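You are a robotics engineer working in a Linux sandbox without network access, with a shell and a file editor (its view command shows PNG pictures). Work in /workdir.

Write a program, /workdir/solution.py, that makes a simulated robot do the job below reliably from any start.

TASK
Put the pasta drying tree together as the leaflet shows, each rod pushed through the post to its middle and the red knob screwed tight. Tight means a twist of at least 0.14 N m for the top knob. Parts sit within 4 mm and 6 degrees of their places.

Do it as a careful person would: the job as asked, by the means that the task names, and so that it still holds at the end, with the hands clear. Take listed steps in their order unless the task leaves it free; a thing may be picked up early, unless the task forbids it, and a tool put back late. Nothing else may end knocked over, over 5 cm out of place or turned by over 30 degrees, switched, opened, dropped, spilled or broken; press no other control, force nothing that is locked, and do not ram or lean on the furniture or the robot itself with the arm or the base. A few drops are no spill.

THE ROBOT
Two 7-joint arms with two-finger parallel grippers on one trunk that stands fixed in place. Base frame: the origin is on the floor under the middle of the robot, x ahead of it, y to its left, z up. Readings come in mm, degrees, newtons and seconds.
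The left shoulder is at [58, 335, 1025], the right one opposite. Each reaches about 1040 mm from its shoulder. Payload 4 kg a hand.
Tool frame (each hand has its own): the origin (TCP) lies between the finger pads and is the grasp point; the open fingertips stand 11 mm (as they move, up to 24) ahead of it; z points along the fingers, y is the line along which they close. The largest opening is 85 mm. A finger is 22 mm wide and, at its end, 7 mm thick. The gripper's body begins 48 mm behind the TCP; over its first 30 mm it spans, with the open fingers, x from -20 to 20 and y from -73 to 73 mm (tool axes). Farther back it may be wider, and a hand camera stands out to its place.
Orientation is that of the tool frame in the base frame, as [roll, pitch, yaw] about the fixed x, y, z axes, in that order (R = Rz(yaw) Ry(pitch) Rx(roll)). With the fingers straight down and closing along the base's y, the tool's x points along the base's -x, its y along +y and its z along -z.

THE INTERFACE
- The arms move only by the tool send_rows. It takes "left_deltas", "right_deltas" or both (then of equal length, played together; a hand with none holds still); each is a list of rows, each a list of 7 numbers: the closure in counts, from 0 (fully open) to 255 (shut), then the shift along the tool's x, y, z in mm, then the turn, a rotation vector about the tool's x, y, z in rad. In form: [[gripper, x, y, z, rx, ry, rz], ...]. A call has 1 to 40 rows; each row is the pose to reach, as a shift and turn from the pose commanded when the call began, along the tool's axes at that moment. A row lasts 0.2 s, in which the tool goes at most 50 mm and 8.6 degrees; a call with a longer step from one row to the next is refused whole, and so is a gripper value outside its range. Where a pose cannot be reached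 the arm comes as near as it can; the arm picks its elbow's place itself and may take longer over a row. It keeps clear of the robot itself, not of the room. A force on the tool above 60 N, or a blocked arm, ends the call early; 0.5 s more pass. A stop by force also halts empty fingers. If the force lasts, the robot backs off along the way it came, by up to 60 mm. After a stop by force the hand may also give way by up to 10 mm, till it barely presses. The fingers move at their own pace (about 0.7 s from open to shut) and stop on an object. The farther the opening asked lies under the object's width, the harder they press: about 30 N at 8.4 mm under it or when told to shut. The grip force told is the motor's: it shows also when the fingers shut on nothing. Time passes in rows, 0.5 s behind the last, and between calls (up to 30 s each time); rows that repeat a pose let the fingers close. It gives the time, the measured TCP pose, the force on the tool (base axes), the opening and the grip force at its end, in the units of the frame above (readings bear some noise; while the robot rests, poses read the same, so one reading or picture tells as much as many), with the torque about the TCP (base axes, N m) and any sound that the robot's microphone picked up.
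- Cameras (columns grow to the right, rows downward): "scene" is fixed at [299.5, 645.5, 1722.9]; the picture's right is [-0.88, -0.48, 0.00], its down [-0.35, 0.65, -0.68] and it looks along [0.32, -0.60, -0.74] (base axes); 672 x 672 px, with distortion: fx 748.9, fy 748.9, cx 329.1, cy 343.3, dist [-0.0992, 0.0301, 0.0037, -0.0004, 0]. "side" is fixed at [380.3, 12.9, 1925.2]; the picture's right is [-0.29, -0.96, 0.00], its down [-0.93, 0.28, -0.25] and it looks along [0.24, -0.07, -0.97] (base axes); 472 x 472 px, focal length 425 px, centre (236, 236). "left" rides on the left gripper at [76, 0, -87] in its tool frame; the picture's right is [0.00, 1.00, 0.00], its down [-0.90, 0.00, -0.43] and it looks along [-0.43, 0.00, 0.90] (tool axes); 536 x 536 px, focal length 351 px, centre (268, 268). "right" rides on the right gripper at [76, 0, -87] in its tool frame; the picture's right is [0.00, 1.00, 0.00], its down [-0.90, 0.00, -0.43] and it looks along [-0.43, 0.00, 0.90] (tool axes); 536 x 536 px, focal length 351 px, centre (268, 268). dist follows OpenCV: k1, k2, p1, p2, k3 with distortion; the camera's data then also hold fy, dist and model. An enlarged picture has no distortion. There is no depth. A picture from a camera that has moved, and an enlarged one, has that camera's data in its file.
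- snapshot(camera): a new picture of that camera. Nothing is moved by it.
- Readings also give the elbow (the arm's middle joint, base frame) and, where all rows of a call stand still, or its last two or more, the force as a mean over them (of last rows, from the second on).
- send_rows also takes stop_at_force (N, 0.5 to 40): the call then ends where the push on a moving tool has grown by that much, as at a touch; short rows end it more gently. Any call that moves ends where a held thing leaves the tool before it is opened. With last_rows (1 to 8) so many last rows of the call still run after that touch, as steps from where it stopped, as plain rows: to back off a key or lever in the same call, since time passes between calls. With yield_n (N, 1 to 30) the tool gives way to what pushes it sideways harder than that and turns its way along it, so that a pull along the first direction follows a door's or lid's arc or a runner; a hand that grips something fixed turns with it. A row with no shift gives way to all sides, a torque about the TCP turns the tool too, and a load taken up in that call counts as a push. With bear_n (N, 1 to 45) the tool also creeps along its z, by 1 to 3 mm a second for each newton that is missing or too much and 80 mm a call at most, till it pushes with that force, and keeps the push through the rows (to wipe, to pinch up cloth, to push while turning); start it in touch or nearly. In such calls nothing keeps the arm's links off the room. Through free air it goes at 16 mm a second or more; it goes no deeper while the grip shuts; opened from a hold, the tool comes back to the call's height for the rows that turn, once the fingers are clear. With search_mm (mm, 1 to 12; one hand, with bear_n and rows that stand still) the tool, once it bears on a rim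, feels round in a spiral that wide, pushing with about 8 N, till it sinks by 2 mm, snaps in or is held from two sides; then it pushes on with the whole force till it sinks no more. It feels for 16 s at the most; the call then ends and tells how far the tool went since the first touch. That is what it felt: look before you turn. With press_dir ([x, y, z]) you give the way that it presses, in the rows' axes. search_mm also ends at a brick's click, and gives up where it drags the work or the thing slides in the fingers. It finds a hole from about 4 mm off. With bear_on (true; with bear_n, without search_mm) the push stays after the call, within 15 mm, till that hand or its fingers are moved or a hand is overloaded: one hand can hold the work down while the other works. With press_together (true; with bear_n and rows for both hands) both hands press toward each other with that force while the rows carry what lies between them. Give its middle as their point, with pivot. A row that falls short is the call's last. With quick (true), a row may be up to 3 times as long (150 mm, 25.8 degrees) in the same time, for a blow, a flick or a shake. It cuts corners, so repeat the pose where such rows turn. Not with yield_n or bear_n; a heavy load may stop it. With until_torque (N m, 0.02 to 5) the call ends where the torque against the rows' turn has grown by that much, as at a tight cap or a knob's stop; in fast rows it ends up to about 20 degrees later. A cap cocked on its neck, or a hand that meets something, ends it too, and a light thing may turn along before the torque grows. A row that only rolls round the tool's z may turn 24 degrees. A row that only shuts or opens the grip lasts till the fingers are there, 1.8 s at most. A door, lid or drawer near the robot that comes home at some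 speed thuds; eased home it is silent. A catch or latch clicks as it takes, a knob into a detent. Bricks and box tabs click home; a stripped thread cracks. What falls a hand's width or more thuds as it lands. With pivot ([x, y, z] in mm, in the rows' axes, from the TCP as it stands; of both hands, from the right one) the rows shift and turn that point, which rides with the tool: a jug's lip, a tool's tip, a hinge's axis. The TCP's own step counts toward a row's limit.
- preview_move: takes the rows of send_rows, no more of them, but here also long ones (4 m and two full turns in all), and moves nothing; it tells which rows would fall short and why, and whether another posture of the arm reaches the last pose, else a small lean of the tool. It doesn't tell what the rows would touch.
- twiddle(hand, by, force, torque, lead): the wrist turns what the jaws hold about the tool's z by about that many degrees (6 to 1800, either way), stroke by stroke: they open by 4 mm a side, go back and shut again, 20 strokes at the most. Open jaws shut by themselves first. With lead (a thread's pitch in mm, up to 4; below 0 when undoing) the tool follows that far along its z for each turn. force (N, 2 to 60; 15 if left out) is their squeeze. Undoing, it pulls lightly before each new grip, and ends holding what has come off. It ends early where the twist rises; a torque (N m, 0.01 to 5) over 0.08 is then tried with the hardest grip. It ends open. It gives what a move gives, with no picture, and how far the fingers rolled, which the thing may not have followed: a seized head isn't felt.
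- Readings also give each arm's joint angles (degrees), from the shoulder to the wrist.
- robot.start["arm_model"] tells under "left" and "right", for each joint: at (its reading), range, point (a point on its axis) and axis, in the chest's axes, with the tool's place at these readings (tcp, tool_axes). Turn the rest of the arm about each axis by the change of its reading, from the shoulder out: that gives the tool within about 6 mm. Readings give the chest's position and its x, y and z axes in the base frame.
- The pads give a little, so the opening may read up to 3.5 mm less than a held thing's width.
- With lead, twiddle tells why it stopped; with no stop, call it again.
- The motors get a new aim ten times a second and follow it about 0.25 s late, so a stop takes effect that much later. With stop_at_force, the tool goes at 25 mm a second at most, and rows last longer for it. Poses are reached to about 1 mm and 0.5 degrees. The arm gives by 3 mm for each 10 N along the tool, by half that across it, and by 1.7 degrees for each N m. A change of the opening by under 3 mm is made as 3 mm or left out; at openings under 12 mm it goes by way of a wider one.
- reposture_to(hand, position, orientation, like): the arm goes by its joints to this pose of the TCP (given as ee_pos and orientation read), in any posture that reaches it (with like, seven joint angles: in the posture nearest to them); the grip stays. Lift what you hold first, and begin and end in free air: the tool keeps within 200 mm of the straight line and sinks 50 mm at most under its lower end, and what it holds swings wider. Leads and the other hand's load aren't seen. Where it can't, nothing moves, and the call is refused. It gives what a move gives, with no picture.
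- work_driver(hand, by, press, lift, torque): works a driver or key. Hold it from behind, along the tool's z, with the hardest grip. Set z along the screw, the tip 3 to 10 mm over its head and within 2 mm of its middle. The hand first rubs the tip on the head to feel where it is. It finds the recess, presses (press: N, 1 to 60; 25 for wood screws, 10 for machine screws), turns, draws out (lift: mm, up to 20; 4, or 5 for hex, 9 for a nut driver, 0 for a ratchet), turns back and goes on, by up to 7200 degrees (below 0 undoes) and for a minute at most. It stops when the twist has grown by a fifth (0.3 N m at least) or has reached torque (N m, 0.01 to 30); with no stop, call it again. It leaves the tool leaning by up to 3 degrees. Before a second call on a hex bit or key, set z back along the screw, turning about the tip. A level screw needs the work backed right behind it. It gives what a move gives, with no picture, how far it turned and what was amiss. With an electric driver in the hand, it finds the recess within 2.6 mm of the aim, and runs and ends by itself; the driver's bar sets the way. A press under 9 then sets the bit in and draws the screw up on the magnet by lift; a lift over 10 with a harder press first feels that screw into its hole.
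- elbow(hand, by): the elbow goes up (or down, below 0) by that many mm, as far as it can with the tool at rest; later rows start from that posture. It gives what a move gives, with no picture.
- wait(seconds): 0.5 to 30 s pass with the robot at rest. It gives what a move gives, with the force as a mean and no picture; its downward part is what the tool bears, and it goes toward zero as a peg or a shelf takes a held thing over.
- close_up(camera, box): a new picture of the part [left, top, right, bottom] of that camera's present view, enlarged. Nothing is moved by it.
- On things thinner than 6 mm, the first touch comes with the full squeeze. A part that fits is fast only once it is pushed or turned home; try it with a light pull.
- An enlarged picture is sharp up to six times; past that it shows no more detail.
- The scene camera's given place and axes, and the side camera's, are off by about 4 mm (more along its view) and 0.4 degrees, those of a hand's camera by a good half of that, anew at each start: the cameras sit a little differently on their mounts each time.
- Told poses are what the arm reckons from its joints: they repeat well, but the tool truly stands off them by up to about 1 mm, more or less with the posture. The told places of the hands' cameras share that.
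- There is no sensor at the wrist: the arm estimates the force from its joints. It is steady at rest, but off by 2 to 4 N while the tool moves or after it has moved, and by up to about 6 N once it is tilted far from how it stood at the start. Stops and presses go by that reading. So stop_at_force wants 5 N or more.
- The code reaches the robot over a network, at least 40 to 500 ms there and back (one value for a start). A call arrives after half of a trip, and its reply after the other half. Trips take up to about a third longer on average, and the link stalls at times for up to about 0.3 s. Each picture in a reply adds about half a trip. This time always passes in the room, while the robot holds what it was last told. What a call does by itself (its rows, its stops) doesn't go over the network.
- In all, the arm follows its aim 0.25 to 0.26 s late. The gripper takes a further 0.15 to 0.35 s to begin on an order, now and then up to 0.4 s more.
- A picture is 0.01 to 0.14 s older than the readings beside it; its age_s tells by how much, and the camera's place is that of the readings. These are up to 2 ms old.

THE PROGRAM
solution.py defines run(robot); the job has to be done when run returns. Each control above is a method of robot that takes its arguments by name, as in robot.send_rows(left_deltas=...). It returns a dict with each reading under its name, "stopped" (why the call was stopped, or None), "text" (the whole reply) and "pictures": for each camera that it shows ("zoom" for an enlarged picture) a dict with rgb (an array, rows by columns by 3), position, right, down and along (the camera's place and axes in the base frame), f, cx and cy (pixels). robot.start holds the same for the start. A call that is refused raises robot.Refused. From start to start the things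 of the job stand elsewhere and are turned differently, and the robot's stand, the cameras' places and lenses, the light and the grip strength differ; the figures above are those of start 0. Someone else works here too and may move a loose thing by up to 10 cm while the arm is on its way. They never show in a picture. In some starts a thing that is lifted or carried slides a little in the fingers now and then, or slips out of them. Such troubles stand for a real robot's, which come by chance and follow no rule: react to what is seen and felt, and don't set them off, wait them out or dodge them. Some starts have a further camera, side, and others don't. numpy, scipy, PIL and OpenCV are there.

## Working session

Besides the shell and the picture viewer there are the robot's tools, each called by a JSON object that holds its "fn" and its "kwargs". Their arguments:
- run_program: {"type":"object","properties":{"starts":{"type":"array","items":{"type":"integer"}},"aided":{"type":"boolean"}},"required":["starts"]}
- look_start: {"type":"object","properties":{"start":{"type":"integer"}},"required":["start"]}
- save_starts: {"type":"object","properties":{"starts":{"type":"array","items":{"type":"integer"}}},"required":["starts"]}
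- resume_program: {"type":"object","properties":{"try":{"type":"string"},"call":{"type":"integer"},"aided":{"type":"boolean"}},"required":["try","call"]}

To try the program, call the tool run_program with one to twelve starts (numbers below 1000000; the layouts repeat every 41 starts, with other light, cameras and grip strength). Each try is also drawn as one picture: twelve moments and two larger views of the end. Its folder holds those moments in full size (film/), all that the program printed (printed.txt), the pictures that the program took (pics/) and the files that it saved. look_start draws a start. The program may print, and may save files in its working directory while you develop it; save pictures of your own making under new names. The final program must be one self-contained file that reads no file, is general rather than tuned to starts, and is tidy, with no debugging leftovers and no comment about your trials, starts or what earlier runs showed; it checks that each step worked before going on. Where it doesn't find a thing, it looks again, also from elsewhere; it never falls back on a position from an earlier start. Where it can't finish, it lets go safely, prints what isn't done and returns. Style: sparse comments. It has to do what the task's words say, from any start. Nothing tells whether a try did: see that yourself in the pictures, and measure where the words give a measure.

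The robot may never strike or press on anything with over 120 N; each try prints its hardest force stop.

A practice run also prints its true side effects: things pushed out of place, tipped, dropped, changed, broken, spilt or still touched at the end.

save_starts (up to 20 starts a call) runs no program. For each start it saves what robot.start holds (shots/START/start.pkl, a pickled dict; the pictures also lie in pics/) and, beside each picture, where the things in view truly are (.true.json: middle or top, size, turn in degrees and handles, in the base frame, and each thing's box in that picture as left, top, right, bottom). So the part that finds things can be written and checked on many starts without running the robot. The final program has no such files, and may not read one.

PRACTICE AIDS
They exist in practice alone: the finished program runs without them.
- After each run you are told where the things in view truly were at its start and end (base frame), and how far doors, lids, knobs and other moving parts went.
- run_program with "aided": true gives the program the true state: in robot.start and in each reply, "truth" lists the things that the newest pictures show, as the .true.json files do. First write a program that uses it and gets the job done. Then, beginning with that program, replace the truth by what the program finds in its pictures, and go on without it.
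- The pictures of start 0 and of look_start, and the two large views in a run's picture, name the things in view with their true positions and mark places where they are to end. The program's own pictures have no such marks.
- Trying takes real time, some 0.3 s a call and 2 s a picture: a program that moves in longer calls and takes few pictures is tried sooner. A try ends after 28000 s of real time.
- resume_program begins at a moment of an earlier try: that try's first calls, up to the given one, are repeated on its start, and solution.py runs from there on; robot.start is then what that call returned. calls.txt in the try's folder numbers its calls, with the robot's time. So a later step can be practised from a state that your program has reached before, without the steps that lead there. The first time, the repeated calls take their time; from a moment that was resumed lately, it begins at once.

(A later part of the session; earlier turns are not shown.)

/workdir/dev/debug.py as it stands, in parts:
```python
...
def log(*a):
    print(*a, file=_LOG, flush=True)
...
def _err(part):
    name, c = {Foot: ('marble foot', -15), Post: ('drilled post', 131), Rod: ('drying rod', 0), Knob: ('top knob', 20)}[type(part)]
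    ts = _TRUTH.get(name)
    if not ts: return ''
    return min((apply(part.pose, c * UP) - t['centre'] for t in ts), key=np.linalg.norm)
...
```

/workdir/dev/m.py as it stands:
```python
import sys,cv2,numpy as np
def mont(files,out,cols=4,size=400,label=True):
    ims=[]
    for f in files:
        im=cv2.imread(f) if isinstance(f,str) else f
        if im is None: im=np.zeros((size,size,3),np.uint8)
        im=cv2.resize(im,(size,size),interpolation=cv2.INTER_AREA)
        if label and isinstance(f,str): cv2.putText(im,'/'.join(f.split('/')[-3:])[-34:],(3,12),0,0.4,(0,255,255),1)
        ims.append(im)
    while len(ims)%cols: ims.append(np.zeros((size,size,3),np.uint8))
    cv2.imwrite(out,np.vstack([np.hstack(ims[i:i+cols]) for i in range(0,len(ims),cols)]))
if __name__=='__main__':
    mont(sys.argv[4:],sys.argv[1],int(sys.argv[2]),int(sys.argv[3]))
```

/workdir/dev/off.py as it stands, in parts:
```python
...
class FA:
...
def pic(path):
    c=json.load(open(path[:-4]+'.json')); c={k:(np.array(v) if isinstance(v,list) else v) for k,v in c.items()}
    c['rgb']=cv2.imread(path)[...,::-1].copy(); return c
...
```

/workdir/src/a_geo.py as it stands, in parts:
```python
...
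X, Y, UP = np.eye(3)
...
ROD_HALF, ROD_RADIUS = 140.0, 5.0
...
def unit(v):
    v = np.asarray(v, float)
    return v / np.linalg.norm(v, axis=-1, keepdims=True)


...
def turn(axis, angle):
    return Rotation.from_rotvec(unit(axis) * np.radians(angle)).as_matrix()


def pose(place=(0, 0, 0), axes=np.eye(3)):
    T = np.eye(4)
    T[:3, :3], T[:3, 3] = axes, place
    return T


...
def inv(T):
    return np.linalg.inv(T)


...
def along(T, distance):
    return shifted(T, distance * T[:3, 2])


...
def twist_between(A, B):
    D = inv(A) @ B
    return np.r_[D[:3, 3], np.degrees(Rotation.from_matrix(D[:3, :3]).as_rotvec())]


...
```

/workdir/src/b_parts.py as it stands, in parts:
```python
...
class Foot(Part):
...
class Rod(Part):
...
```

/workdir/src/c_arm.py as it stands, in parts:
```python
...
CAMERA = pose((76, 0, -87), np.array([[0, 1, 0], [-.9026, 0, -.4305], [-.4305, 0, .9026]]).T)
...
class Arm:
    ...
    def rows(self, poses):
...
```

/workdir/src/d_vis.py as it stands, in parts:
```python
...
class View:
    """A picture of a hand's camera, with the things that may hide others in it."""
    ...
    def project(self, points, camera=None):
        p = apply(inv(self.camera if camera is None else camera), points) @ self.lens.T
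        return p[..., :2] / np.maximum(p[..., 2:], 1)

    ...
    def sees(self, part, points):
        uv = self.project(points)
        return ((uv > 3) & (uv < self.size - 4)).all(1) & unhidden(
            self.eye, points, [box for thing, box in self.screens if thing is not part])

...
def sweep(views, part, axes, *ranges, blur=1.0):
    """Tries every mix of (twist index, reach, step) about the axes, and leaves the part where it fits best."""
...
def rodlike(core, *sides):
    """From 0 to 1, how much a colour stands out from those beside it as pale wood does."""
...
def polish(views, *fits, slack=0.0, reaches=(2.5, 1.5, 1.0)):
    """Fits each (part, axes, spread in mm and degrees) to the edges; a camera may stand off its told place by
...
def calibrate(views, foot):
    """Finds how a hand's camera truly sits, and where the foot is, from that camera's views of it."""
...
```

```bash
cd /workdir && ls runs | tail -5 && grep -v '^watch\|^gauge\|^  [0-9]* send\|^unmoved\|^grasp\|preview' runs/024_start3/log.txt | cut -c1-200 | tail -32; echo; awk '/place_knob/{f=1} f' runs/024_start3/log.txt | grep send | cut -c1-170 | tail -32
```

```text
023_start3
024_start1
024_start15
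024_start3
024_start7
plan_for call 201 t=325.2 cpu 0.2 left Hold(height=-45, pitch=-38, sink=12, rise=0) cost -38 at [720.8 453.7 769. ] pick 4/52 place -81/52 roll -0
measure_rods call 221 t=358.5 cpu 0.1 [[92]] [-0.1  1.2 -0.4 -0.6 -0.2 -1.8] [array([ 2.2, -0.1,  0.6])]
thread_rod call 221 t=358.5 cpu 1.0 
plan_for call 221 t=358.5 cpu 0.1 right Hold(height=-45, pitch=-38, sink=12, rise=0) cost -46 at [ 761.1 -375.9  769. ] pick 4/52 place 9/52 roll 0
measure_rods call 241 t=393.1 cpu 0.1 [[92]] [-0.1  1.2 -0.4 -0.6 -0.2 -1.8  0.5] [array([1.1, 0.4, 0.7])]
thread_rod call 241 t=393.1 cpu 0.9 
plan_for call 241 t=393.1 cpu 0.1 left Hold(height=-45, pitch=-38, sink=12, rise=0) cost -37 at [723.8 408.8 769. ] pick 4/52 place -81/52 roll -0
measure_rods call 261 t=429.5 cpu 0.1 [[90]] [-0.1  1.2 -0.4 -0.6 -0.2 -1.8  0.5 -1.4] [array([ 2. , -0.6,  0.3])]
thread_rod call 261 t=429.5 cpu 0.9 
plan_for call 261 t=429.5 cpu 0.1 right Hold(height=24.0, pitch=55, sink=12.0, rise=0.0) cost -64 at [ 719.6 -163.5  772. ] pick 15/55 place 15/55 roll 0
knob_gap call 282 t=458.4 cpu 0.1 [[100]] 7.707515104056711 [([710.0, 64.0, 1024.0], 87.0), ([711.0, 64.0, 877.0], -171.0)]
place_knob call 282 t=458.4 cpu 1.0 
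widest_stroke call 282 t=458.4 cpu 0.0 ('left', Hold(height=24.0, pitch=55, sink=12.0, rise=0.0), np.int64(20), np.int64(-80))
knob_gap call 285 t=463.4 cpu 0.1 [[97]] 7.407889229600853 [([710.0, 64.0, 1024.0], 87.0), ([711.0, 64.0, 877.0], -171.0)]
knob_gap call 313 t=532.3 cpu 0.1 [[94]] 5.5799339575389135 [([711.0, 64.0, 1022.0], -151.0), ([711.0, 64.0, 877.0], -172.0)]
knob_gap call 334 t=582.9 cpu 0.1 [[95]] 4.264996740025018 [([711.0, 64.0, 1020.0], 160.0), ([711.0, 64.0, 877.0], -170.0)]
knob_gap call 339 t=588.1 cpu 0.1 [[92]] 4.1958705726582375 [([711.0, 64.0, 1020.0], 145.0), ([711.0, 64.0, 877.0], -170.0)]
knob_gap call 348 t=605.1 cpu 0.1 [[99]] 3.3740603959280246 [([711.0, 64.0, 1019.0], -55.0), ([711.0, 64.0, 877.0], -171.0)]
knob_gap call 361 t=630.6 cpu 0.1 [[98]] 2.701963713075256 [([711.0, 64.0, 1019.0], 94.0), ([711.0, 64.0, 877.0], -171.0)]
knob_gap call 374 t=656.9 cpu 0.1 [[98]] 1.8666023651113086 [([711.0, 64.0, 1018.0], -118.0), ([711.0, 64.0, 877.0], -170.0)]
knob_gap call 383 t=673.9 cpu 0.1 [[97]] 1.1614493209328662 [([711.0, 64.0, 1017.0], 43.0), ([711.0, 64.0, 877.0], -172.0)]
knob_gap call 388 t=681.6 cpu 0.1 [[95]] 0.9470805662711921 [([711.0, 64.0, 1017.0], 29.0), ([711.0, 64.0, 877.0], -171.0)]
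knob_gap call 393 t=687.0 cpu 0.1 [[95]] 1.1288147303106935 [([711.0, 64.0, 1017.0], 21.0), ([711.0, 64.0, 877.0], -171.0)]
knob_gap call 410 t=732.0 cpu 0.1 [[83]] 0.019496744797687076 [([711.0, 64.0, 1016.0], 81.0), ([711.0, 64.0, 877.0], -170.0)]
knob_gap call 415 t=736.9 cpu 0.1 [[83]] 0.08302180709879686 [([711.0, 64.0, 1016.0], 78.0), ([711.0, 64.0, 877.0], -170.0)]
screw_knob call 416 t=739.0 cpu 1.8 
measure_rods call 419 t=745.0 cpu 0.1 [[80]] [ 0.9  1.2  1.9 -0.6  1.6 -1.8  0.6 -1.4] [array([-0.1,  0.8,  0.9]), array([-0.2,  0.6,  0.7]), array([0. , 0.6, 0.8]), array([-0.1,  0.8,  0.8])]
measure_rods call 431 t=760.4 cpu 0.1 [[85]] [ 0.9  1.2 -0.6 -0.6  1.6 -1.8  0.6 -1.4] [array([0.3, 0.8, 0.7])]
measure_rods call 434 t=763.6 cpu 0.1 [[96]] [ 0.9  0.5 -0.6 -2.4  1.6 -1.6  0.6 -1.7] [array([ 0.7, -0.7,  1.2]), array([ 1.2, -0.6,  1.1]), array([ 1. , -0.7,  1. ]), array([ 1. , -0.8,  1. ])]
measure_rods call 446 t=776.3 cpu 0.1 [[90]] [ 0.9  0.5 -0.6  2.2  1.6 -1.6  0.6 -1.7] [array([1.7, 1.2, 0.3])]
measure_rods call 458 t=787.7 cpu 0.1 [[94]] [ 0.9  0.5 -0.6 -0.8  1.6 -1.6  0.6 -1.7] [array([1.2, 0.1, 0.8])]
check_rods call 458 t=787.7 cpu 1.5 

  303 send l [709.9, 71.4, 1036.0] F [-1.6, 0.8, -1.4] M [-0.22, -0.25, 0.16] 35.3 [ 15  48  20  46 -49  82  82] 
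  307 send l [710.0, 72.3, 1036.2] F [-0.7, 4.5, 1.0] M [-0.48, -0.03, -0.16] 35.7 [ 14  48  19  47 -48  81  83] 
  311 send l [710.3, 71.7, 1035.1] F [-2.6, 2.4, 0.2] M [-0.28, -0.22, 0.12] 34.6 [ 14  48  18  46 -47  81  82] 
  316 send l [710.6, 72.1, 1035.1] F [-1.5, 1.5, -1.3] M [-0.19, -0.2, 0.09] 35.3 [ 14  48  17  46 -46  81  82] 
  320 send l [709.8, 71.5, 1034.7] F [-0.8, 3.6, -0.5] M [-0.43, -0.37, 0.01] 35.7 [ 13  48  16  47 -46  80  82] 
  324 send l [710.0, 72.5, 1034.6] F [-2.0, 0.5, 0.0] M [-0.17, -0.31, 0.02] 34.6 [ 13  48  15  46 -45  80  82] 
  328 send l [709.6, 72.4, 1034.1] F [-0.2, 2.3, 1.2] M [-0.02, -0.22, 0.02] 35.3 [ 13  48  15  46 -45  80  82] 
  332 send l [703.8, 64.1, 1033.7] F [-2.3, -1.0, 0.3] M [0.18, -0.24, -0.14] 35.7 [ 61  47  62  68 -28  53 -21] stopped in row 3 (left hand): the torque grew by the amou
  337 send l [705.3, 63.6, 1034.2] F [-1.8, -0.8, -1.4] M [-0.01, -0.2, 0.01] 34.6 [ 59  44  58  71 -28  49 -14] stopped in row 3 (left hand): the torque grew by the amou
  342 send l [710.7, 72.1, 1034.9] F [-1.5, 1.9, -0.1] M [-0.54, -0.1, 0.03] 35.7 [ 12  48  11  47 -43  79  81] 
  346 send l [710.2, 72.1, 1033.6] F [-1.5, 1.5, -0.1] M [-0.15, -0.12, 0.1] 35.7 [ 11  48  10  47 -42  79  80] 
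  351 send l [710.4, 72.2, 1033.3] F [-4.2, 1.8, -0.8] M [-0.26, -0.51, 0.23] 34.3 [ 11  48  10  47 -42  79  80] 
  355 send l [710.0, 72.7, 1033.5] F [-1.3, 2.0, -1.9] M [-0.47, -0.22, -0.07] 35.7 [ 10  47   8  47 -40  78  80] 
  359 send l [704.7, 64.4, 1032.4] F [-0.7, -1.5, 1.3] M [0.05, 0.17, 0.04] 35.7 [ 59  44  56  70 -24  50 -21] stopped in row 4 (left hand): the torque grew by the amount
  364 send l [710.4, 71.8, 1032.3] F [-1.3, 1.0, 0.1] M [-0.25, -0.19, 0.05] 34.3 [ 10  48   6  46 -39  78  80] 
  368 send l [710.5, 71.9, 1032.3] F [-1.4, 1.9, -0.6] M [-0.24, -0.03, -0.03] 35.7 [ 10  48   6  47 -39  78  80] 
  372 send l [704.5, 63.2, 1032.1] F [-1.8, 0.7, -0.6] M [-0.03, -0.12, -0.17] 35.7 [ 58  43  54  71 -23  49 -19] stopped in row 4 (left hand): the torque grew by the amo
  377 send l [710.9, 72.5, 1031.6] F [0.1, 2.1, 0.4] M [-0.23, 0.1, 0.08] 34.6 [  9  48   4  47 -38  77  79] 
  381 send l [710.5, 72.6, 1031.2] F [-3.0, 2.1, -2.2] M [-0.5, -0.34, 0.07] 35.7 [  9  48   4  47 -37  77  79] 
  386 send l [704.7, 64.1, 1031.2] F [-1.3, -1.0, -0.2] M [0.26, 0.04, 0.01] 35.3 [ 57  42  52  71 -21  48 -19] stopped in row 3 (left hand): the torque grew by the amoun
  391 send l [705.5, 63.6, 1030.3] F [-0.3, -0.9, 0.8] M [0.35, -0.01, 0.02] 35.3 [ 58  45  55  68 -20  52 -27] stopped in row 4 (left hand): the torque grew by the amoun
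  396 send l [710.7, 72.4, 1031.3] F [-2.0, 1.2, -1.4] M [-0.34, -0.23, 0.07] 35.7 [  8  48   2  47 -36  77  79] 
  400 send l [710.3, 71.9, 1030.6] F [0.2, 0.8, 1.3] M [0.11, -0.34, 0.06] 35.3 [  9  48   3  47 -37  77  79] 
  404 send l [710.3, 72.1, 1030.0] F [-1.3, 1.3, 1.6] M [-0.09, -0.26, 0.38] 34.3 [  9  48   3  47 -36  76  79] 
  408 send l [704.5, 62.3, 1029.8] F [-0.7, 0.0, 0.0] M [0.01, 0.02, -0.18] 35.7 [ 59  47  56  65 -18  55 -34] stopped in row 3 (left hand): the torque grew by the amount
  413 send l [704.9, 62.7, 1029.9] F [-2.1, -1.1, -0.4] M [0.29, -0.17, 0.0] 35.7 [ 59  46  56  65 -18  55 -33] stopped in row 3 (left hand): the torque grew by the amoun
  423 send r [587.1, 44.0, 878.6] F [-1.2, -1.3, -0.5] M [0.46, -0.69, 0.04] 28.0 [ 78  48  44 108 -26  -6 -19] 
  426 send r [590.1, 45.4, 883.0] F [-1.8, 1.0, -0.8] M [0.17, -0.65, -0.23] 10.1 [ 77  48  45 106 -26  -3 -19] 
  438 send l [688.8, 196.7, 895.3] F [-2.4, 4.3, 0.5] M [-0.29, -0.04, 0.32] 28.3 [-41  84 -63  69 -16  55 108] 
  441 send l [688.2, 200.0, 891.7] F [-1.9, 2.8, 0.4] M [-0.11, -0.32, 0.2] 10.1 [-42  85 -64  68 -16  56 110] 
  450 send l [689.1, 201.7, 892.9] F [-2.2, 4.0, 1.3] M [-0.19, 0.12, 0.22] 28.3 [-41  85 -63  68 -16  56 109] 
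  453 send l [689.6, 199.7, 896.3] F [-3.5, 4.0, 1.1] M [-0.29, -0.07, 0.35] 10.1 [-41  84 -63  68 -16  56 108] 
```

```bash
cd /workdir && grep -v '^watch\|preview\|^make_way\|^thread_rod\|^let_go' runs/024_start1/log.txt | sed 's/ cpu [0-9.]*//; s/Hold(height=//; s/, sink.*0) cost/ cost/' | cut -c1-175 | grep -v '^  [0-9]* \(send\|repo\).*\] $' | head -60
```

```text
!! prepare call 25 t=45.4: the left camera's views of the foot don't agree
unwind call 49 t=88.2 left True
!! prepare call 69 t=120.2: the right camera's views of the foot don't agree
unwind call 90 t=153.7 right True
unwind call 137 t=242.1 right True
identify call 143 t=245.5 True foot [732.8 -42.  770. ] 10 post [678.5 140.4 766. ] standing False loose 8 odd [] fitted 0 knob (array([ 616.6, -190.1,  762. ]), 0, array([-1.
prepare call 143 t=245.5 
plan_for call 143 t=245.5 right 24.0, pitch=55 cost -61 at [ 616.6 -190.1  762. ] pick 90/55 place 75/55 roll 0
plan_for call 143 t=245.5 left 115, pitch=0 cost -54 at [678.5 140.4 766. ] pick 0/90 place -80/-0 roll 0
grasp call 149 t=256.7 [[96]] [-0.2  1.2  0. ] gap 31.9
gauge call 156 t=268.4 [[47, 0], [9, 77]] base [-0.8  1.6 -0. ] held [-1.   1.1  0.4] grip [-1.  -0.5  0.5 -0.1  0.3 -0.1] basetilt 0.0
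gauge call 159 t=271.2 [[38, 0], [13, 72]] base [-1.1  1.8 -0. ] held [-0.7  1.5  1. ] grip [-0.7 -0.8  0.7 -0.1  0.1 -0.2] basetilt 0.0
stand_post call 164 t=280.8 
plan_for call 164 t=280.8 right -45, pitch=-38 cost -27 at [ 695.5 -310.3  769. ] pick -0/52 place 9/52 roll 0
grasp call 170 t=290.7 [[100]] [-1.4  0.2  0. ] gap 9.9
gauge call 177 t=301.4 [[76, 0], [64, 0]] base [ 0.6 -3.6  0.2] held [-42.5  -6.5  -0.5] grip [ -0.5   0.7 -41.4  -0.   -0.2  -0.2] basetilt 0.3
gauge call 180 t=304.2 [[63, 0], [47, 98]] base [ 0.1 -4.8  0.3] held [-24.1  -2.8   0.3] grip [ -0.8   0.9 -23.4  -0.1  -0.5  -0.2] basetilt 0.6
gauge call 183 t=306.4 [[59, 0], [66, 2]] base [ 0.8 -5.5  0.1] held [-41.5  -5.9   0.4] grip [ -0.8   1.  -40.5  -0.1  -0.4  -0.2] basetilt 0.6
!! gauge call 186 t=308.5: the post isn't where it should be
!! thread_rod call 186 t=308.5: the post isn't where it should be
unwind call 210 t=345.7 right True
!! measure_rods call 216 t=353.1: rod 1 isn't to be seen in the post
identify call 216 t=353.1 True foot [740.6 -43.8 770. ] 100 post [740.3 -43.8 871.6] standing True loose 8 odd [] fitted 0 knob (array([ 616.6, -190.1,  762. ]), 0, array([-1.
plan_for call 216 t=353.1 right -45, pitch=-38 cost -35 at [ 736.2 -310.1  769. ] pick -1/52 place 10/52 roll 0
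grasp call 222 t=370.1 [[100]] [-2.1  0.5  0. ] gap 9.9
gauge call 229 t=378.4 [[69, 0], [60, 2]] base [ 0.4 -3.5  0.2] held [-15.2  -2.5  -0. ] grip [  0.    0.5 -13.7  -0.   -0.2   0.1] basetilt 0.3
gauge call 232 t=380.4 [[69, 0], [67, 2]] base [ 1.2 -4.9  0.1] held [-2.7  0.4  0.9] grip [ 0.1  0.5 -0.6 -0.  -0.7  0.1] basetilt 0.3
gauge call 235 t=382.4 [[68, 0], [56, 2]] base [ 1.  -4.7  0.2] held [10.8  2.7  0. ] grip [-0.5  0.7 13.4  0.  -0.3  0.1] basetilt 0.3
gauge call 238 t=384.4 [[68, 0], [46, 94]] base [ 0.6 -3.9  0.2] held [59.5 11.1 -0.4] grip [-0.7  0.6 62.9  0.1 -0.4  0.1] basetilt 0.3
gauge call 241 t=387.4 [[69, 0], [53, 51]] base [ 0.2 -3.9  0.1] held [53.3 10.1 18.2] grip [-18.8   0.4  55.5   0.3  -6.    0.1] basetilt 0.3
gauge call 244 t=389.2 [[69, 0], [37, 48]] base [ 0.  -2.   0.2] held [45.4  8.5 31.3] grip [-36.4   0.1  43.5   0.4 -13.2   0.1] basetilt 0.3
!! gauge call 247 t=391.5: the rod isn't where it should be
!! thread_rod call 247 t=391.5: the rod isn't where it should be
  252 send r [637.7, -308.2, 785.4] F [-1.3, 3.3, 0.8] M [0.07, -0.41, 0.4] 9.5 [ 33  51  48 108 -87  33  72] stopped in row 3 (right hand): the force on the tool changed by a
!! measure_rods call 269 t=425.9: rod 1 isn't to be seen in the post
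identify call 269 t=425.9 True foot [740. -41. 770.] 100 post [739.8 -41.2 871.8] standing True loose 8 odd [] fitted 0 knob (array([ 616.6, -190.1,  762. ]), 0, array([-1.4, 
plan_for call 269 t=425.9 right -45, pitch=-38 cost -26 at [ 696.6 -361.7  769. ] pick -2/52 place 10/52 roll 0
grasp call 275 t=440.8 [[100]] [-1.6  1.   0. ] gap 9.9
gauge call 282 t=449.1 [[47, 0], [63, 76]] base [-0.3 -3.9  0.2] held [58.4 10.4  0.6] grip [-1.7  1.5 63.5 -0.1 -0.5  0. ] basetilt 0.2
gauge call 285 t=452.7 [[74, 0], [48, 89]] base [ 0.6 -3.4  0.1] held [47.8 10.4 16. ] grip [-17.5   1.5  53.2  -0.1  -5.1  -0. ] basetilt 0.3
!! gauge call 288 t=454.7: the rod isn't where it should be
!! thread_rod call 288 t=454.7: the rod isn't where it should be
  293 send r [590.0, -358.2, 787.1] F [-2.1, 3.4, 0.9] M [0.09, -0.43, 0.27] 9.9 [134 -61 117 124 -60 -49  84] stopped in row 3 (right hand): the force on the tool changed by 
unwind call 313 t=494.6 right True
!! measure_rods call 331 t=518.5: rod 1 isn't to be seen in the post
identify call 331 t=518.5 True foot [740.1 -41.  770. ] 100 post [739.7 -41.2 871.8] standing True loose 8 odd [] fitted 0 knob (array([ 616.6, -190.1,  762. ]), 0, array([-1.
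plan_for call 331 t=518.5 right -45, pitch=-38 cost -26 at [ 694.  -451.3  769. ] pick -2/52 place 10/52 roll 0
grasp call 337 t=557.2 [[100]] [-1.9 -0.   0. ] gap 9.9
gauge call 344 t=566.0 [[71, 0], [71, 9]] base [ 0.1 -3.4  0.2] held [24.5  4.8  0.4] grip [-0.7  0.5 27.2  0.1 -0.3  0.2] basetilt 0.3
gauge call 347 t=568.4 [[64, 0], [54, 4]] base [ 0.3 -3.6  0.3] held [52.4  9.5 -1.3] grip [-0.1  0.7 55.6  0.  -0.5  0.2] basetilt 0.2
gauge call 350 t=570.9 [[63, 0], [45, 2]] base [ 0.2 -3.1  0.3] held [80.5 15.8 -2.2] grip [ 0.3  1.2 83.3 -0.1 -0.5  0.2] basetilt 0.3
!! gauge call 353 t=573.4: the rod isn't where it should be
!! thread_rod call 353 t=573.4: the rod isn't where it should be
!! measure_rods call 387 t=626.3: rod 1 isn't to be seen in the post
identify call 387 t=626.3 True foot [740.3 -41.1 770. ] 100 post [739.9 -41.4 871.9] standing True loose 8 odd [array([ 687.5, -306.2,  755. ])] fitted 0 knob (array([ 616.6, 
plan_for call 387 t=626.3 right -45, pitch=-38 cost -26 at [ 695.  -406.3  769. ] pick -2/52 place 10/52 roll 0
grasp call 393 t=664.9 [[100]] [-1.   0.4  0. ] gap 9.9
!! gauge call 400 t=673.4: the post isn't where it should be
!! thread_rod call 400 t=673.4: the post isn't where it should be
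  405 send r [641.7, -404.1, 783.5] F [-1.1, 2.5, 0.3] M [-0.16, -0.12, -0.11] 9.5 [-16  45  -9 116   0 -19  10] stopped in row 7 (right hand): the force on the tool changed b
```

```bash
cd /workdir && ls runs/024_start15/pics | grep zoom.png | head -7 | tr '\n' ' '; python3 dev/m.py /tmp/a.png 6 300 $(ls runs/024_start15/pics/*zoom.png | head -6) $(ls runs/024_start1/pics/*zoom.png | head -6)
```

```text
024_zoom.png 028_zoom.png 031_zoom.png 035_zoom.png 042_zoom.png 045_zoom.png 080_zoom.png 
```

View /tmp/a.png

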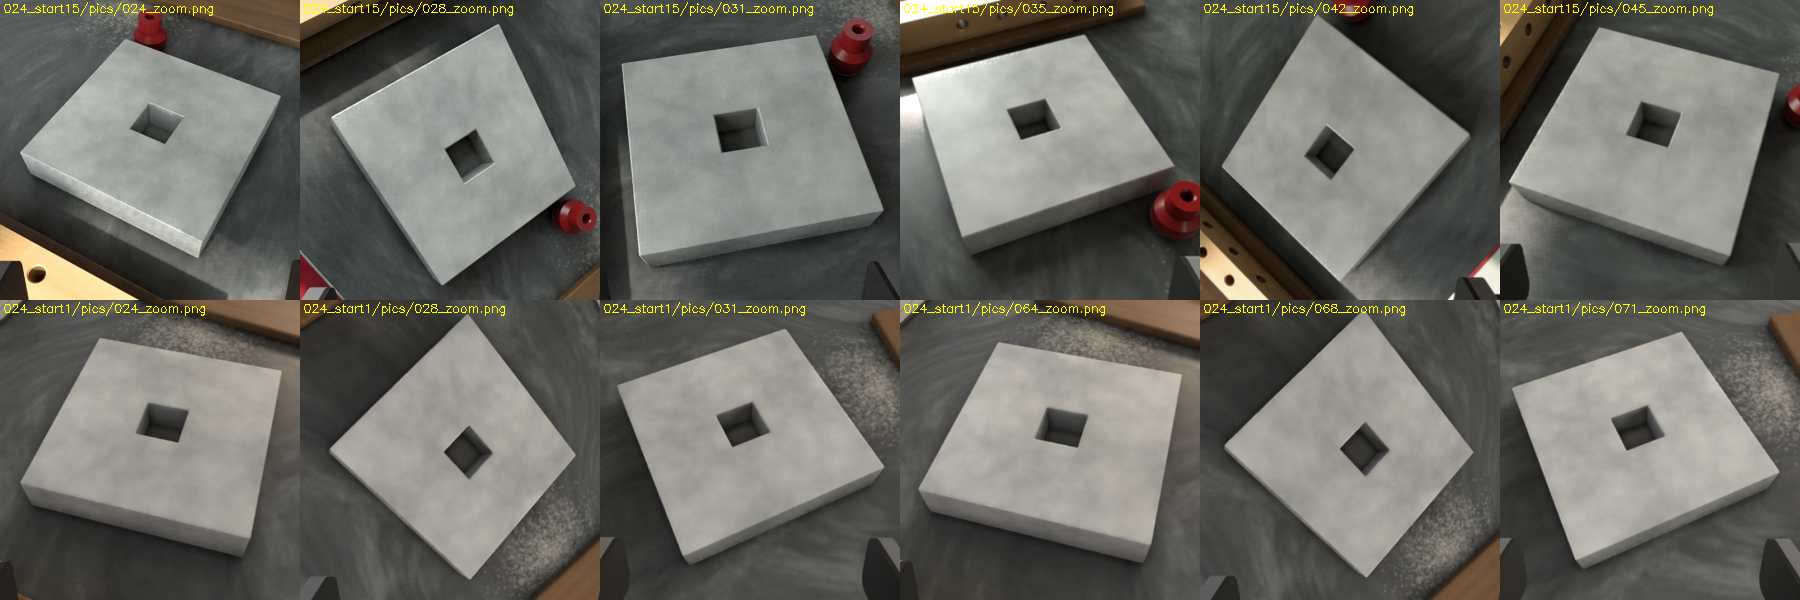

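```bash
cd /workdir/dev && cat > t_cal.py <<'E'
from off import *
def load(run, ids):
    a = FA('x'); vs = []
    for i in ids:
        p = pic(f'/workdir/runs/{run}/pics/{i:03d}_zoom.png')
        a.pose = pose(p['position'], np.column_stack([p['right'], p['down'], p['along']])) @ inv(CAMERA)
        vs.append(View(p, a, []))
    return vs
if __name__ == '__main__':
  for run, ids, c, yaw in (('024_start15', (24, 28, 31), (654, -17), -94), ('024_start15', (35, 42, 45), (654, -17), -94), ('024_start1', (24, 28, 31), (735, -43), -80), ('024_start1', (64, 68, 71), (735, -43), -80)):
    vs = load(run, ids); F = Foot(pose((*c, 770), turn(UP, yaw)))
    print(run, ids, vs[0].lens[0], vs[0].size)
    for v in vs:
        g = Foot(F.pose); sweep([v], g, g.pose, (0, 14, 1), (1, 14, 1), (2, 6, 2))
        s = polish([v], (g, g.pose, (5, 5, 5, 1, 1, 2)))
        print('   ', twist_between(F.pose, g.pose), s, 'in camera', inv(v.camera)[:3, :3] @ (g.middle - F.middle))
    try: calibrate(vs, F); print('   mount', twist_between(CAMERA, vs[0].arm.mount @ CAMERA), F.middle)
    except Trouble as e: print('   ', e)
E
python3 t_cal.py; python3 - <<'E'
import json
for s in (0,1,3,7,15):
    for n in ('left','right'):
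        print(s,n,json.load(open(f'/workdir/shots/{s}/pics/000_{n}.json')))
E
```

```text
024_start15 (24, 28, 31) [681.5   0.  280. ] 536
    [ 1.29  0.3  -3.43  0.09  0.55 -0.02] [[0.99]] in camera [0.37 0.67 3.59]
    [ 3.08 -0.25 -3.48 -0.13 -0.07 -0.16] [[0.99]] in camera [0.03 2.27 4.06]
    [ 0.76 -0.57 -5.13 -0.08  0.09 -0.05] [[0.98]] in camera [0.87 2.46 4.52]
   mount [-0.31 -0.66 -3.42  0.18  0.13 -0.23] [653.67 -17.88 770.  ]
024_start15 (35, 42, 45) [710.    0.  250.4] 536
    [-2.82 -3.97  2.73 -0.01 -0.01 -0.15] [[0.95]] in camera [-4.72 -2.43 -1.73]
    [ 0.13  3.14  3.01 -0.07  0.16 -0.11] [[0.97]] in camera [-3.29 -1.85 -2.18]
    [-3.98 -0.66  2.52  0.11  0.19 -0.07] [[0.99]] in camera [-3.98 -1.64 -2.02]
   mount [ 3.4   2.39  1.59 -0.01  0.06 -0.  ] [653.07 -16.85 770.  ]
024_start1 (24, 28, 31) [740.5   0.  288.3] 536
    [ 2.23 -1.96 -0.43 -0.24 -0.01 -0.49] [[1.]] in camera [ 2.48 -1.19  1.21]
    [-0.04  1.7  -0.79 -0.16 -0.59 -0.49] [[0.99]] in camera [ 0.78 -1.38  1.01]
    [ 1.33  0.25 -0.45 -0.38 -0.4  -0.54] [[1.]] in camera [ 1.1  -0.54  0.74]
   mount [-0.31  2.52 -1.15  0.18 -0.29  0.27] [734.   -42.65 770.  ]
024_start1 (64, 68, 71) [742.2   0.  289.6] 536
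    [ 2.09 -2.55 -0.4  -0.19 -0.01 -0.55] [[1.]] in camera [ 3.   -0.97  1.04]
    [ 0.14  1.6  -0.71 -0.17 -0.55 -0.49] [[0.99]] in camera [ 0.86 -1.18  0.97]
    [ 1.25 -0.21 -0.94 -0.42 -0.27 -0.55] [[1.]] in camera [1.23 0.08 1.  ]
   mount [-0.55  2.41 -1.47  0.18 -0.28  0.18] [733.67 -42.43 770.  ]
0 left {'position': [362.7, 614.7, 1129.6], 'right': [-0.0003, 1.0, -0.0008], 'down': [0.9027, 0.0005, 0.4301], 'along': [0.4301, -0.0006, -0.9027], 'f': 351.3, 'cx': 268.0, 'cy': 268.0, 'age_s': 0.035}
0 right {'position': [399.7, -263.5, 1127.4], 'right': [0.001, 1.0, -0.001], 'down': [0.9025, -0.0005, 0.4307], 'along': [0.4307, -0.0013, -0.9025], 'f': 351.3, 'cx': 268.0, 'cy': 268.0, 'age_s': 0.049}
1 left {'position': [362.0, 137.8, 1164.9], 'right': [-0.0025, 1.0, -0.0013], 'down': [0.9034, 0.0029, 0.4289], 'along': [0.4289, -0.0001, -0.9034], 'f': 351.3, 'cx': 268.0, 'cy': 268.0, 'age_s': 0.024}
1 right {'position': [465.3, -316.1, 1077.0], 'right': [-0.0013, 1.0, -0.0007], 'down': [0.9023, 0.0015, 0.431], 'along': [0.431, -0.0001, -0.9023], 'f': 351.3, 'cx': 268.0, 'cy': 268.0, 'age_s': 0.037}
3 left {'position': [413.2, 238.8, 1139.5], 'right': [0.0012, 1.0, -0.0011], 'down': [0.9016, -0.0006, 0.4325], 'along': [0.4325, -0.0015, -0.9016], 'f': 351.3, 'cx': 268.0, 'cy': 268.0, 'age_s': 0.044}
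3 right {'position': [242.3, -564.6, 1146.5], 'right': [-0.0002, 1.0, -0.001], 'down': [0.9016, 0.0006, 0.4325], 'along': [0.4325, -0.0009, -0.9016], 'f': 351.3, 'cx': 268.0, 'cy': 268.0, 'age_s': 0.026}
7 left {'position': [356.1, 158.5, 1138.7], 'right': [0.0026, 1.0, 0.0014], 'down': [0.9022, -0.003, 0.4313], 'along': [0.4313, 0.0002, -0.9022], 'f': 351.3, 'cx': 268.0, 'cy': 268.0, 'age_s': 0.023}
7 right {'position': [436.8, -182.6, 1090.2], 'right': [0.0011, 1.0, 0.0021], 'down': [0.9013, -0.0018, 0.433], 'along': [0.433, 0.0015, -0.9013], 'f': 351.3, 'cx': 268.0, 'cy': 268.0, 'age_s': 0.036}
15 left {'position': [355.9, 623.2, 1125.4], 'right': [0.0034, 1.0, 0.0018], 'down': [0.9031, -0.0038, 0.4295], 'along': [0.4295, 0.0001, -0.9031], 'f': 351.3, 'cx': 268.0, 'cy': 268.0, 'age_s': 0.045}
15 right {'position': [406.2, -251.5, 1095.5], 'right': [0.0015, 1.0, 0.0014], 'down': [0.9027, -0.002, 0.4302], 'along': [0.4302, 0.0007, -0.9027], 'f': 351.3, 'cx': 268.0, 'cy': 268.0, 'age_s': 0.024}
```

```bash
cd /workdir && ls runs/024_start1/v*gauge.jpg | sed -n '5,6p;13,14p' | tr '\n' ' '; python3 dev/m.py /tmp/a.png 4 450 $(ls runs/024_start1/v*gauge.jpg | sed -n '5,6p;13,14p')
```

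```text
runs/024_start1/v014_gauge.jpg runs/024_start1/v015_gauge.jpg runs/024_start1/v029_gauge.jpg runs/024_start1/v030_gauge.jpg 
```

View /tmp/a.png

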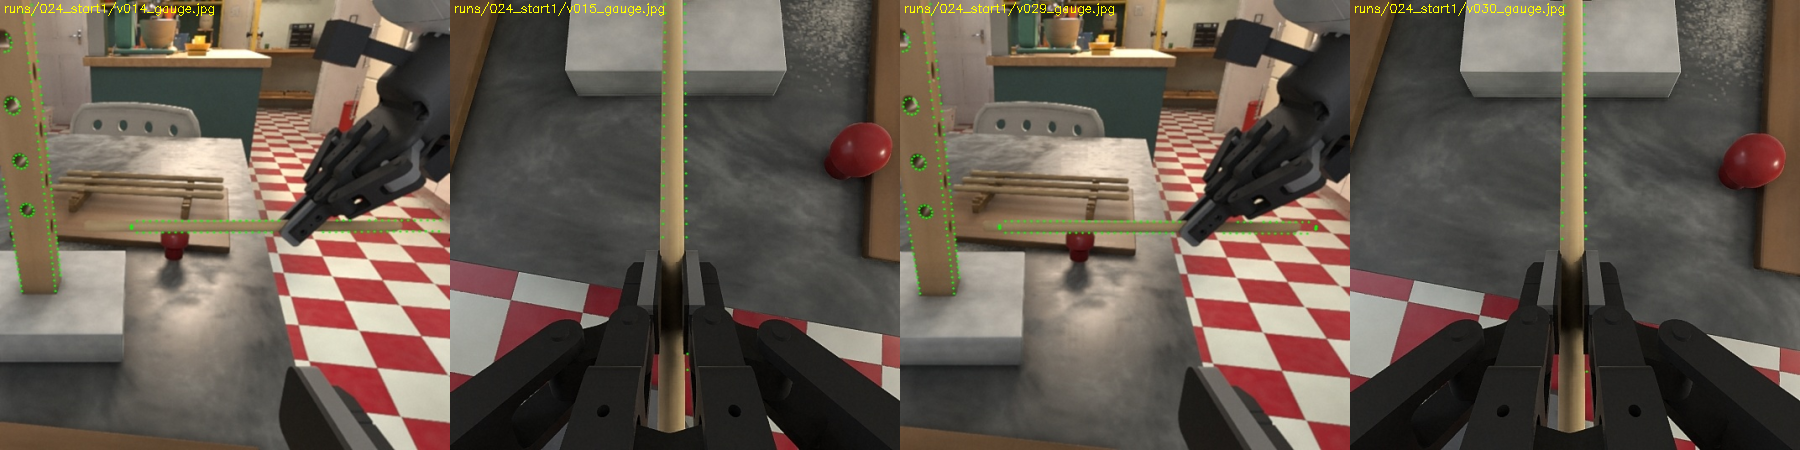

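```bash
cd /workdir/dev && cat > corpus.py <<'E'
from off import *
import pickle
class Thing: pass
def load(path):
    d = pickle.load(open(path, 'rb'))
    parts = [globals()[k](T) for k, _, T in d['parts']]
    ids = {i: p for (_, i, _), p in zip(d['parts'], parts)}
    vs = []
    for l in d['views']:
        v = View.__new__(View); v.rgb = cv2.imdecode(l['png'], 1).astype(np.float32); v.size = len(v.rgb); v.lens = l['lens']
        v.arm = FA(l['name']); v.tool = l['tool']; v.seat = inv(l['tool']) @ l['camera']; v.slopes = {}
        v.screens = [(ids.get(i, n), b) for n, i, b in l['screens']]; vs.append(v)
    d['views'], d['parts'], d['path'] = vs, parts, path[14:]
    return d
def rod_cases(pattern='024_*'):
    out = []
    for f in sorted(glob.glob(f'/workdir/runs/{pattern}/d*_*.pkl')):
        d = load(f); v = d['views'][0]
        for k, rod in enumerate(d['parts']):
            if not isinstance(rod, Rod): continue
            guess = Rod(d['prior'] if 'prior' in d else rod.pose)
            ts = [np.array(t['centre']) for t in d['truth'].get('drying rod', [])]
            ts = [t for t in ts if np.linalg.norm(np.cross(t - guess.middle, guess.axis)) < 8]
            if not ts: continue
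            rod.pose = along(guess.pose, (ts[0] - guess.middle) @ guess.axis)
            sweep([v], rod, rod.pose, (0, 4, .5), (4, 2, .25))
            out.append((d['path'], v, rod, 'prior' in d))
    return out
def strip_of(v, rod, L=200, A=10):
    run = np.arange(-L, L + 1); line = rod.middle + run[:, None] * rod.axis
    across = np.arange(-A, A + 1)[:, None, None] * unit(np.cross(v.eye - rod.middle, rod.axis))
    return cv2.remap(v.rgb, v.project(line + across).astype(np.float32), None, cv2.INTER_LINEAR), v.sees(rod, line)
if __name__ == '__main__':
    cs = rod_cases(); print(len(cs)); rows = []
    for path, v, rod, held in cs[::3][:32]:
        s, seen = strip_of(v, rod); s = s.astype(np.uint8)[..., ::-1].copy(); s[0, ~seen] = (255, 0, 0); s[:2, [60, 340]] = (0, 255, 0)
        s = cv2.resize(s, None, fx=2, fy=2); cv2.putText(s, path[4:-4], (0, 10), 0, .35, (0, 255, 255)); rows.append(np.pad(s, ((0, 3), (0, 6), (0, 0))))
    rows += [0 * rows[0]] * (len(rows) % 2)
    cv2.imwrite('/tmp/a.png', np.hstack([np.vstack(rows[:len(rows) // 2]), np.vstack(rows[len(rows) // 2:])]))
E
python3 corpus.py
```

```text
114
```

View /tmp/a.png

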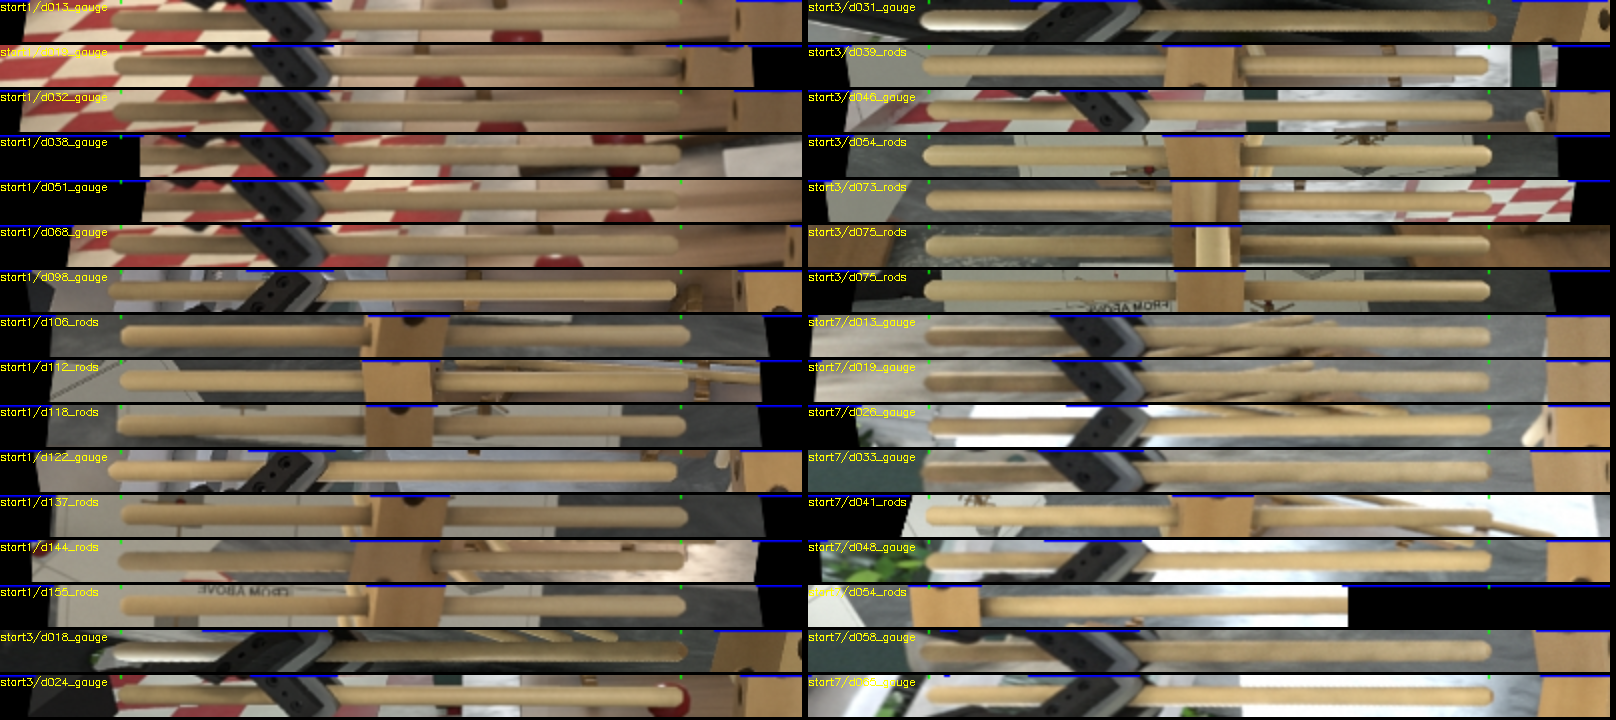

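```bash
cd /workdir/dev && cat > t_slide.py <<'E'
from corpus import *
cs = rod_cases(sys.argv[1] if len(sys.argv) > 1 else '024_*')
def scores(view, rod, reach, knee, chroma, floor, wlike, wid):
    half = int(ROD_HALF)
    run = np.arange(-reach - half - 8, reach + half + 9)
    line, span = rod.middle + run[:, None] * rod.axis, np.abs(np.arange(-half - 8, half + 9)) - half
    across = np.arange(-10, 11)[:, None, None] * unit(np.cross(view.eye - rod.middle, rod.axis))
    strip = cv2.remap(view.rgb, view.project(line + across).astype(np.float32), None, cv2.INTER_LINEAR)
    seen = np.convolve(view.sees(rod, line), np.ones(7), 'same') == 7
    soft = np.log(cv2.GaussianBlur(strip, (0, 0), 1)[10 - wid:11 + wid] + 20)
    change = np.roll(soft, 2, 1) - np.roll(soft, -2, 1)
    change = np.linalg.norm(change - chroma * change.mean(2, keepdims=True), axis=2).mean(0)
    e = np.maximum(change / (change + knee) - floor, 0) / (1 - floor) * seen
    like = (rodlike(strip[8:13].mean(0), strip[:3].mean(0), strip[-3:].mean(0)) - .3) * seen
    kernel = np.clip(1 - np.abs(span + .5) / 3, 0, 1) / 3 - (span < -6) / 6
    return np.arange(-reach, reach + 1), np.convolve(e, kernel, 'valid') + wlike * np.convolve(like, span < 0, 'valid')
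import itertools
for P in itertools.product((.04, .08), (.4, .7), (.25, .4), (0, .01, .025), (2, 3)):
    errs, margins = [], []
    for path, v, rod, held in cs:
        sh, sc = scores(v, rod, 60 if held else 150, *P)
        near = np.abs(sh) <= 7
        errs.append(sh[sc.argmax()]); margins.append(sc[near].max() - sc[~near].max())
    errs, margins = np.array(errs), np.array(margins)
    print(P, 'bad', (np.abs(errs) > 7).sum(), 'margins', np.sort(margins)[[0, 1, 2, 5, 10, 50]], cs[margins.argmin()][0][4:-4])
E
python3 t_slide.py | sort -k8,8 | awk '{print}' | cut -c1-120 | head -50
```

```text
(0.04, 0.4, 0.25, 0, 2) bad 22 margins [-2.97 -2.66 -2.02 -1.95 -0.48  0.47] start7/d036_rods
(0.04, 0.4, 0.25, 0, 3) bad 24 margins [-2.64 -2.56 -2.04 -1.66 -0.52  0.56] start7/d036_rods
(0.04, 0.4, 0.25, 0.01, 2) bad 14 margins [-2.4  -1.99 -1.97 -1.29 -0.34  0.68] start7/d036_rods
(0.04, 0.4, 0.25, 0.01, 3) bad 18 margins [-2.06 -1.94 -1.9  -1.19 -0.35  0.77] start7/d036_rods
(0.04, 0.4, 0.25, 0.025, 2) bad 15 margins [-1.92 -1.83 -1.54 -0.98 -0.22  0.84] start7/d053_rods
(0.04, 0.4, 0.25, 0.025, 3) bad 18 margins [-1.89 -1.84 -1.43 -0.88 -0.38  0.99] start7/d053_rods
(0.04, 0.4, 0.4, 0, 2) bad 12 margins [-1.81 -1.71 -1.6  -1.17 -0.13  0.6 ] start7/d053_rods
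(0.04, 0.4, 0.4, 0, 3) bad 11 margins [-1.78 -1.72 -1.58 -1.01 -0.01  0.69] start7/d053_rods
(0.04, 0.4, 0.4, 0.01, 2) bad 10 margins [-1.79 -1.69 -1.02 -0.52  0.09  0.79] start7/d053_rods
(0.04, 0.4, 0.4, 0.01, 3) bad 9 margins [-1.75 -1.7  -1.02 -0.42  0.14  0.88] start7/d053_rods
(0.04, 0.4, 0.4, 0.025, 2) bad 8 margins [-1.75 -1.66 -0.41 -0.16  0.17  1.01] start7/d053_rods
(0.04, 0.4, 0.4, 0.025, 3) bad 8 margins [-1.72 -1.66 -0.63 -0.17  0.26  1.09] start7/d053_rods
(0.04, 0.7, 0.25, 0, 2) bad 11 margins [-1.56 -1.47 -1.16 -0.56 -0.    0.75] start7/d053_rods
(0.04, 0.7, 0.25, 0, 3) bad 9 margins [-1.53 -1.48 -1.17 -0.5   0.09  0.85] start7/d053_rods
(0.04, 0.7, 0.25, 0.01, 2) bad 8 margins [-1.54 -1.45 -0.6  -0.13  0.11  1.  ] start7/d053_rods
(0.04, 0.7, 0.25, 0.01, 3) bad 7 margins [-1.51 -1.46 -0.61 -0.06  0.21  1.04] start7/d053_rods
(0.04, 0.7, 0.25, 0.025, 2) bad 5 margins [-1.51 -1.42 -0.23  0.07  0.24  1.08] start7/d053_rods
(0.04, 0.7, 0.25, 0.025, 3) bad 7 margins [-1.48 -1.42 -0.26 -0.03  0.24  1.14] start7/d053_rods
(0.04, 0.7, 0.4, 0, 2) bad 8 margins [-1.33 -1.22 -0.76 -0.2   0.09  0.74] start7/d053_rods
(0.04, 0.7, 0.4, 0, 3) bad 7 margins [-1.29 -1.23 -0.76 -0.36  0.14  0.8 ] start7/d053_rods
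(0.04, 0.7, 0.4, 0.01, 2) bad 5 margins [-1.31 -1.21 -0.4   0.02  0.15  0.86] start7/d053_rods
(0.04, 0.7, 0.4, 0.01, 3) bad 5 margins [-1.27 -1.21 -0.3   0.02  0.22  0.9 ] start7/d053_rods
(0.04, 0.7, 0.4, 0.025, 2) bad 5 margins [-1.28 -1.19 -0.32  0.04  0.18  0.97] start7/d053_rods
(0.04, 0.7, 0.4, 0.025, 3) bad 6 margins [-1.24 -1.19 -0.22 -0.02  0.21  1.06] start7/d053_rods
(0.08, 0.4, 0.25, 0, 2) bad 12 margins [-1.56 -1.47 -1.3  -0.97 -0.04  0.52] start7/d053_rods
(0.08, 0.4, 0.25, 0, 3) bad 9 margins [-1.53 -1.47 -1.3  -0.87  0.07  0.64] start7/d053_rods
(0.08, 0.4, 0.25, 0.01, 2) bad 9 margins [-1.54 -1.45 -0.74 -0.48  0.07  0.74] start7/d053_rods
(0.08, 0.4, 0.25, 0.01, 3) bad 9 margins [-1.51 -1.45 -0.74 -0.36  0.13  0.81] start7/d053_rods
(0.08, 0.4, 0.25, 0.025, 2) bad 7 margins [-1.51 -1.42 -0.49 -0.03  0.1   0.85] start7/d053_rods
(0.08, 0.4, 0.25, 0.025, 3) bad 6 margins [-1.47 -1.42 -0.54 -0.07  0.19  0.92] start7/d053_rods
(0.08, 0.4, 0.4, 0, 2) bad 11 margins [-1.32 -1.22 -0.95 -0.59 -0.01  0.48] start7/d053_rods
(0.08, 0.4, 0.4, 0, 3) bad 10 margins [-1.28 -1.22 -0.94 -0.71  0.01  0.54] start7/d053_rods
(0.08, 0.4, 0.4, 0.01, 2) bad 8 margins [-1.3  -1.21 -0.72 -0.22  0.05  0.64] start7/d053_rods
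(0.08, 0.4, 0.4, 0.01, 3) bad 7 margins [-1.26 -1.21 -0.64 -0.16  0.12  0.7 ] start7/d053_rods
(0.08, 0.4, 0.4, 0.025, 2) bad 8 margins [-1.27 -1.19 -0.63 -0.1   0.11  0.7 ] start7/d053_rods
(0.08, 0.4, 0.4, 0.025, 3) bad 7 margins [-1.23 -1.19 -0.55 -0.07  0.14  0.78] start7/d053_rods
(0.08, 0.7, 0.25, 0, 2) bad 8 margins [-1.07 -0.99 -0.57 -0.17  0.07  0.64] start7/d053_rods
(0.08, 0.7, 0.25, 0, 3) bad 6 margins [-1.03 -0.99 -0.56 -0.27  0.12  0.7 ] start7/d053_rods
(0.08, 0.7, 0.25, 0.01, 2) bad 6 margins [-1.05 -0.98 -0.42 -0.01  0.11  0.72] start7/d053_rods
(0.08, 0.7, 0.25, 0.01, 3) bad 5 margins [-1.01 -0.97 -0.32  0.    0.19  0.77] start7/d053_rods
(0.08, 0.7, 0.25, 0.025, 2) bad 5 margins [-1.02 -0.96 -0.34  0.02  0.14  0.83] start7/d053_rods
(0.08, 0.7, 0.25, 0.025, 3) bad 5 margins [-0.98 -0.95 -0.24  0.    0.15  0.88] start7/d053_rods
(0.08, 0.7, 0.4, 0, 2) bad 8 margins [-0.76 -0.69 -0.55 -0.11  0.08  0.49] start7/d053_rods
(0.08, 0.7, 0.4, 0, 3) bad 7 margins [-0.71 -0.69 -0.45 -0.12  0.09  0.51] start7/d053_rods
(0.08, 0.7, 0.4, 0.01, 2) bad 5 margins [-0.75 -0.68 -0.49  0.01  0.11  0.57] start7/d053_rods
(0.08, 0.7, 0.4, 0.01, 3) bad 4 margins [-0.7  -0.67 -0.4   0.02  0.14  0.61] start7/d053_rods
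(0.08, 0.7, 0.4, 0.025, 2) bad 10 margins [-0.72 -0.66 -0.41 -0.1   0.03  0.63] start7/d053_rods
(0.08, 0.7, 0.4, 0.025, 3) bad 11 margins [-0.68 -0.65 -0.32 -0.1  -0.    0.66] start7/d053_rods
```

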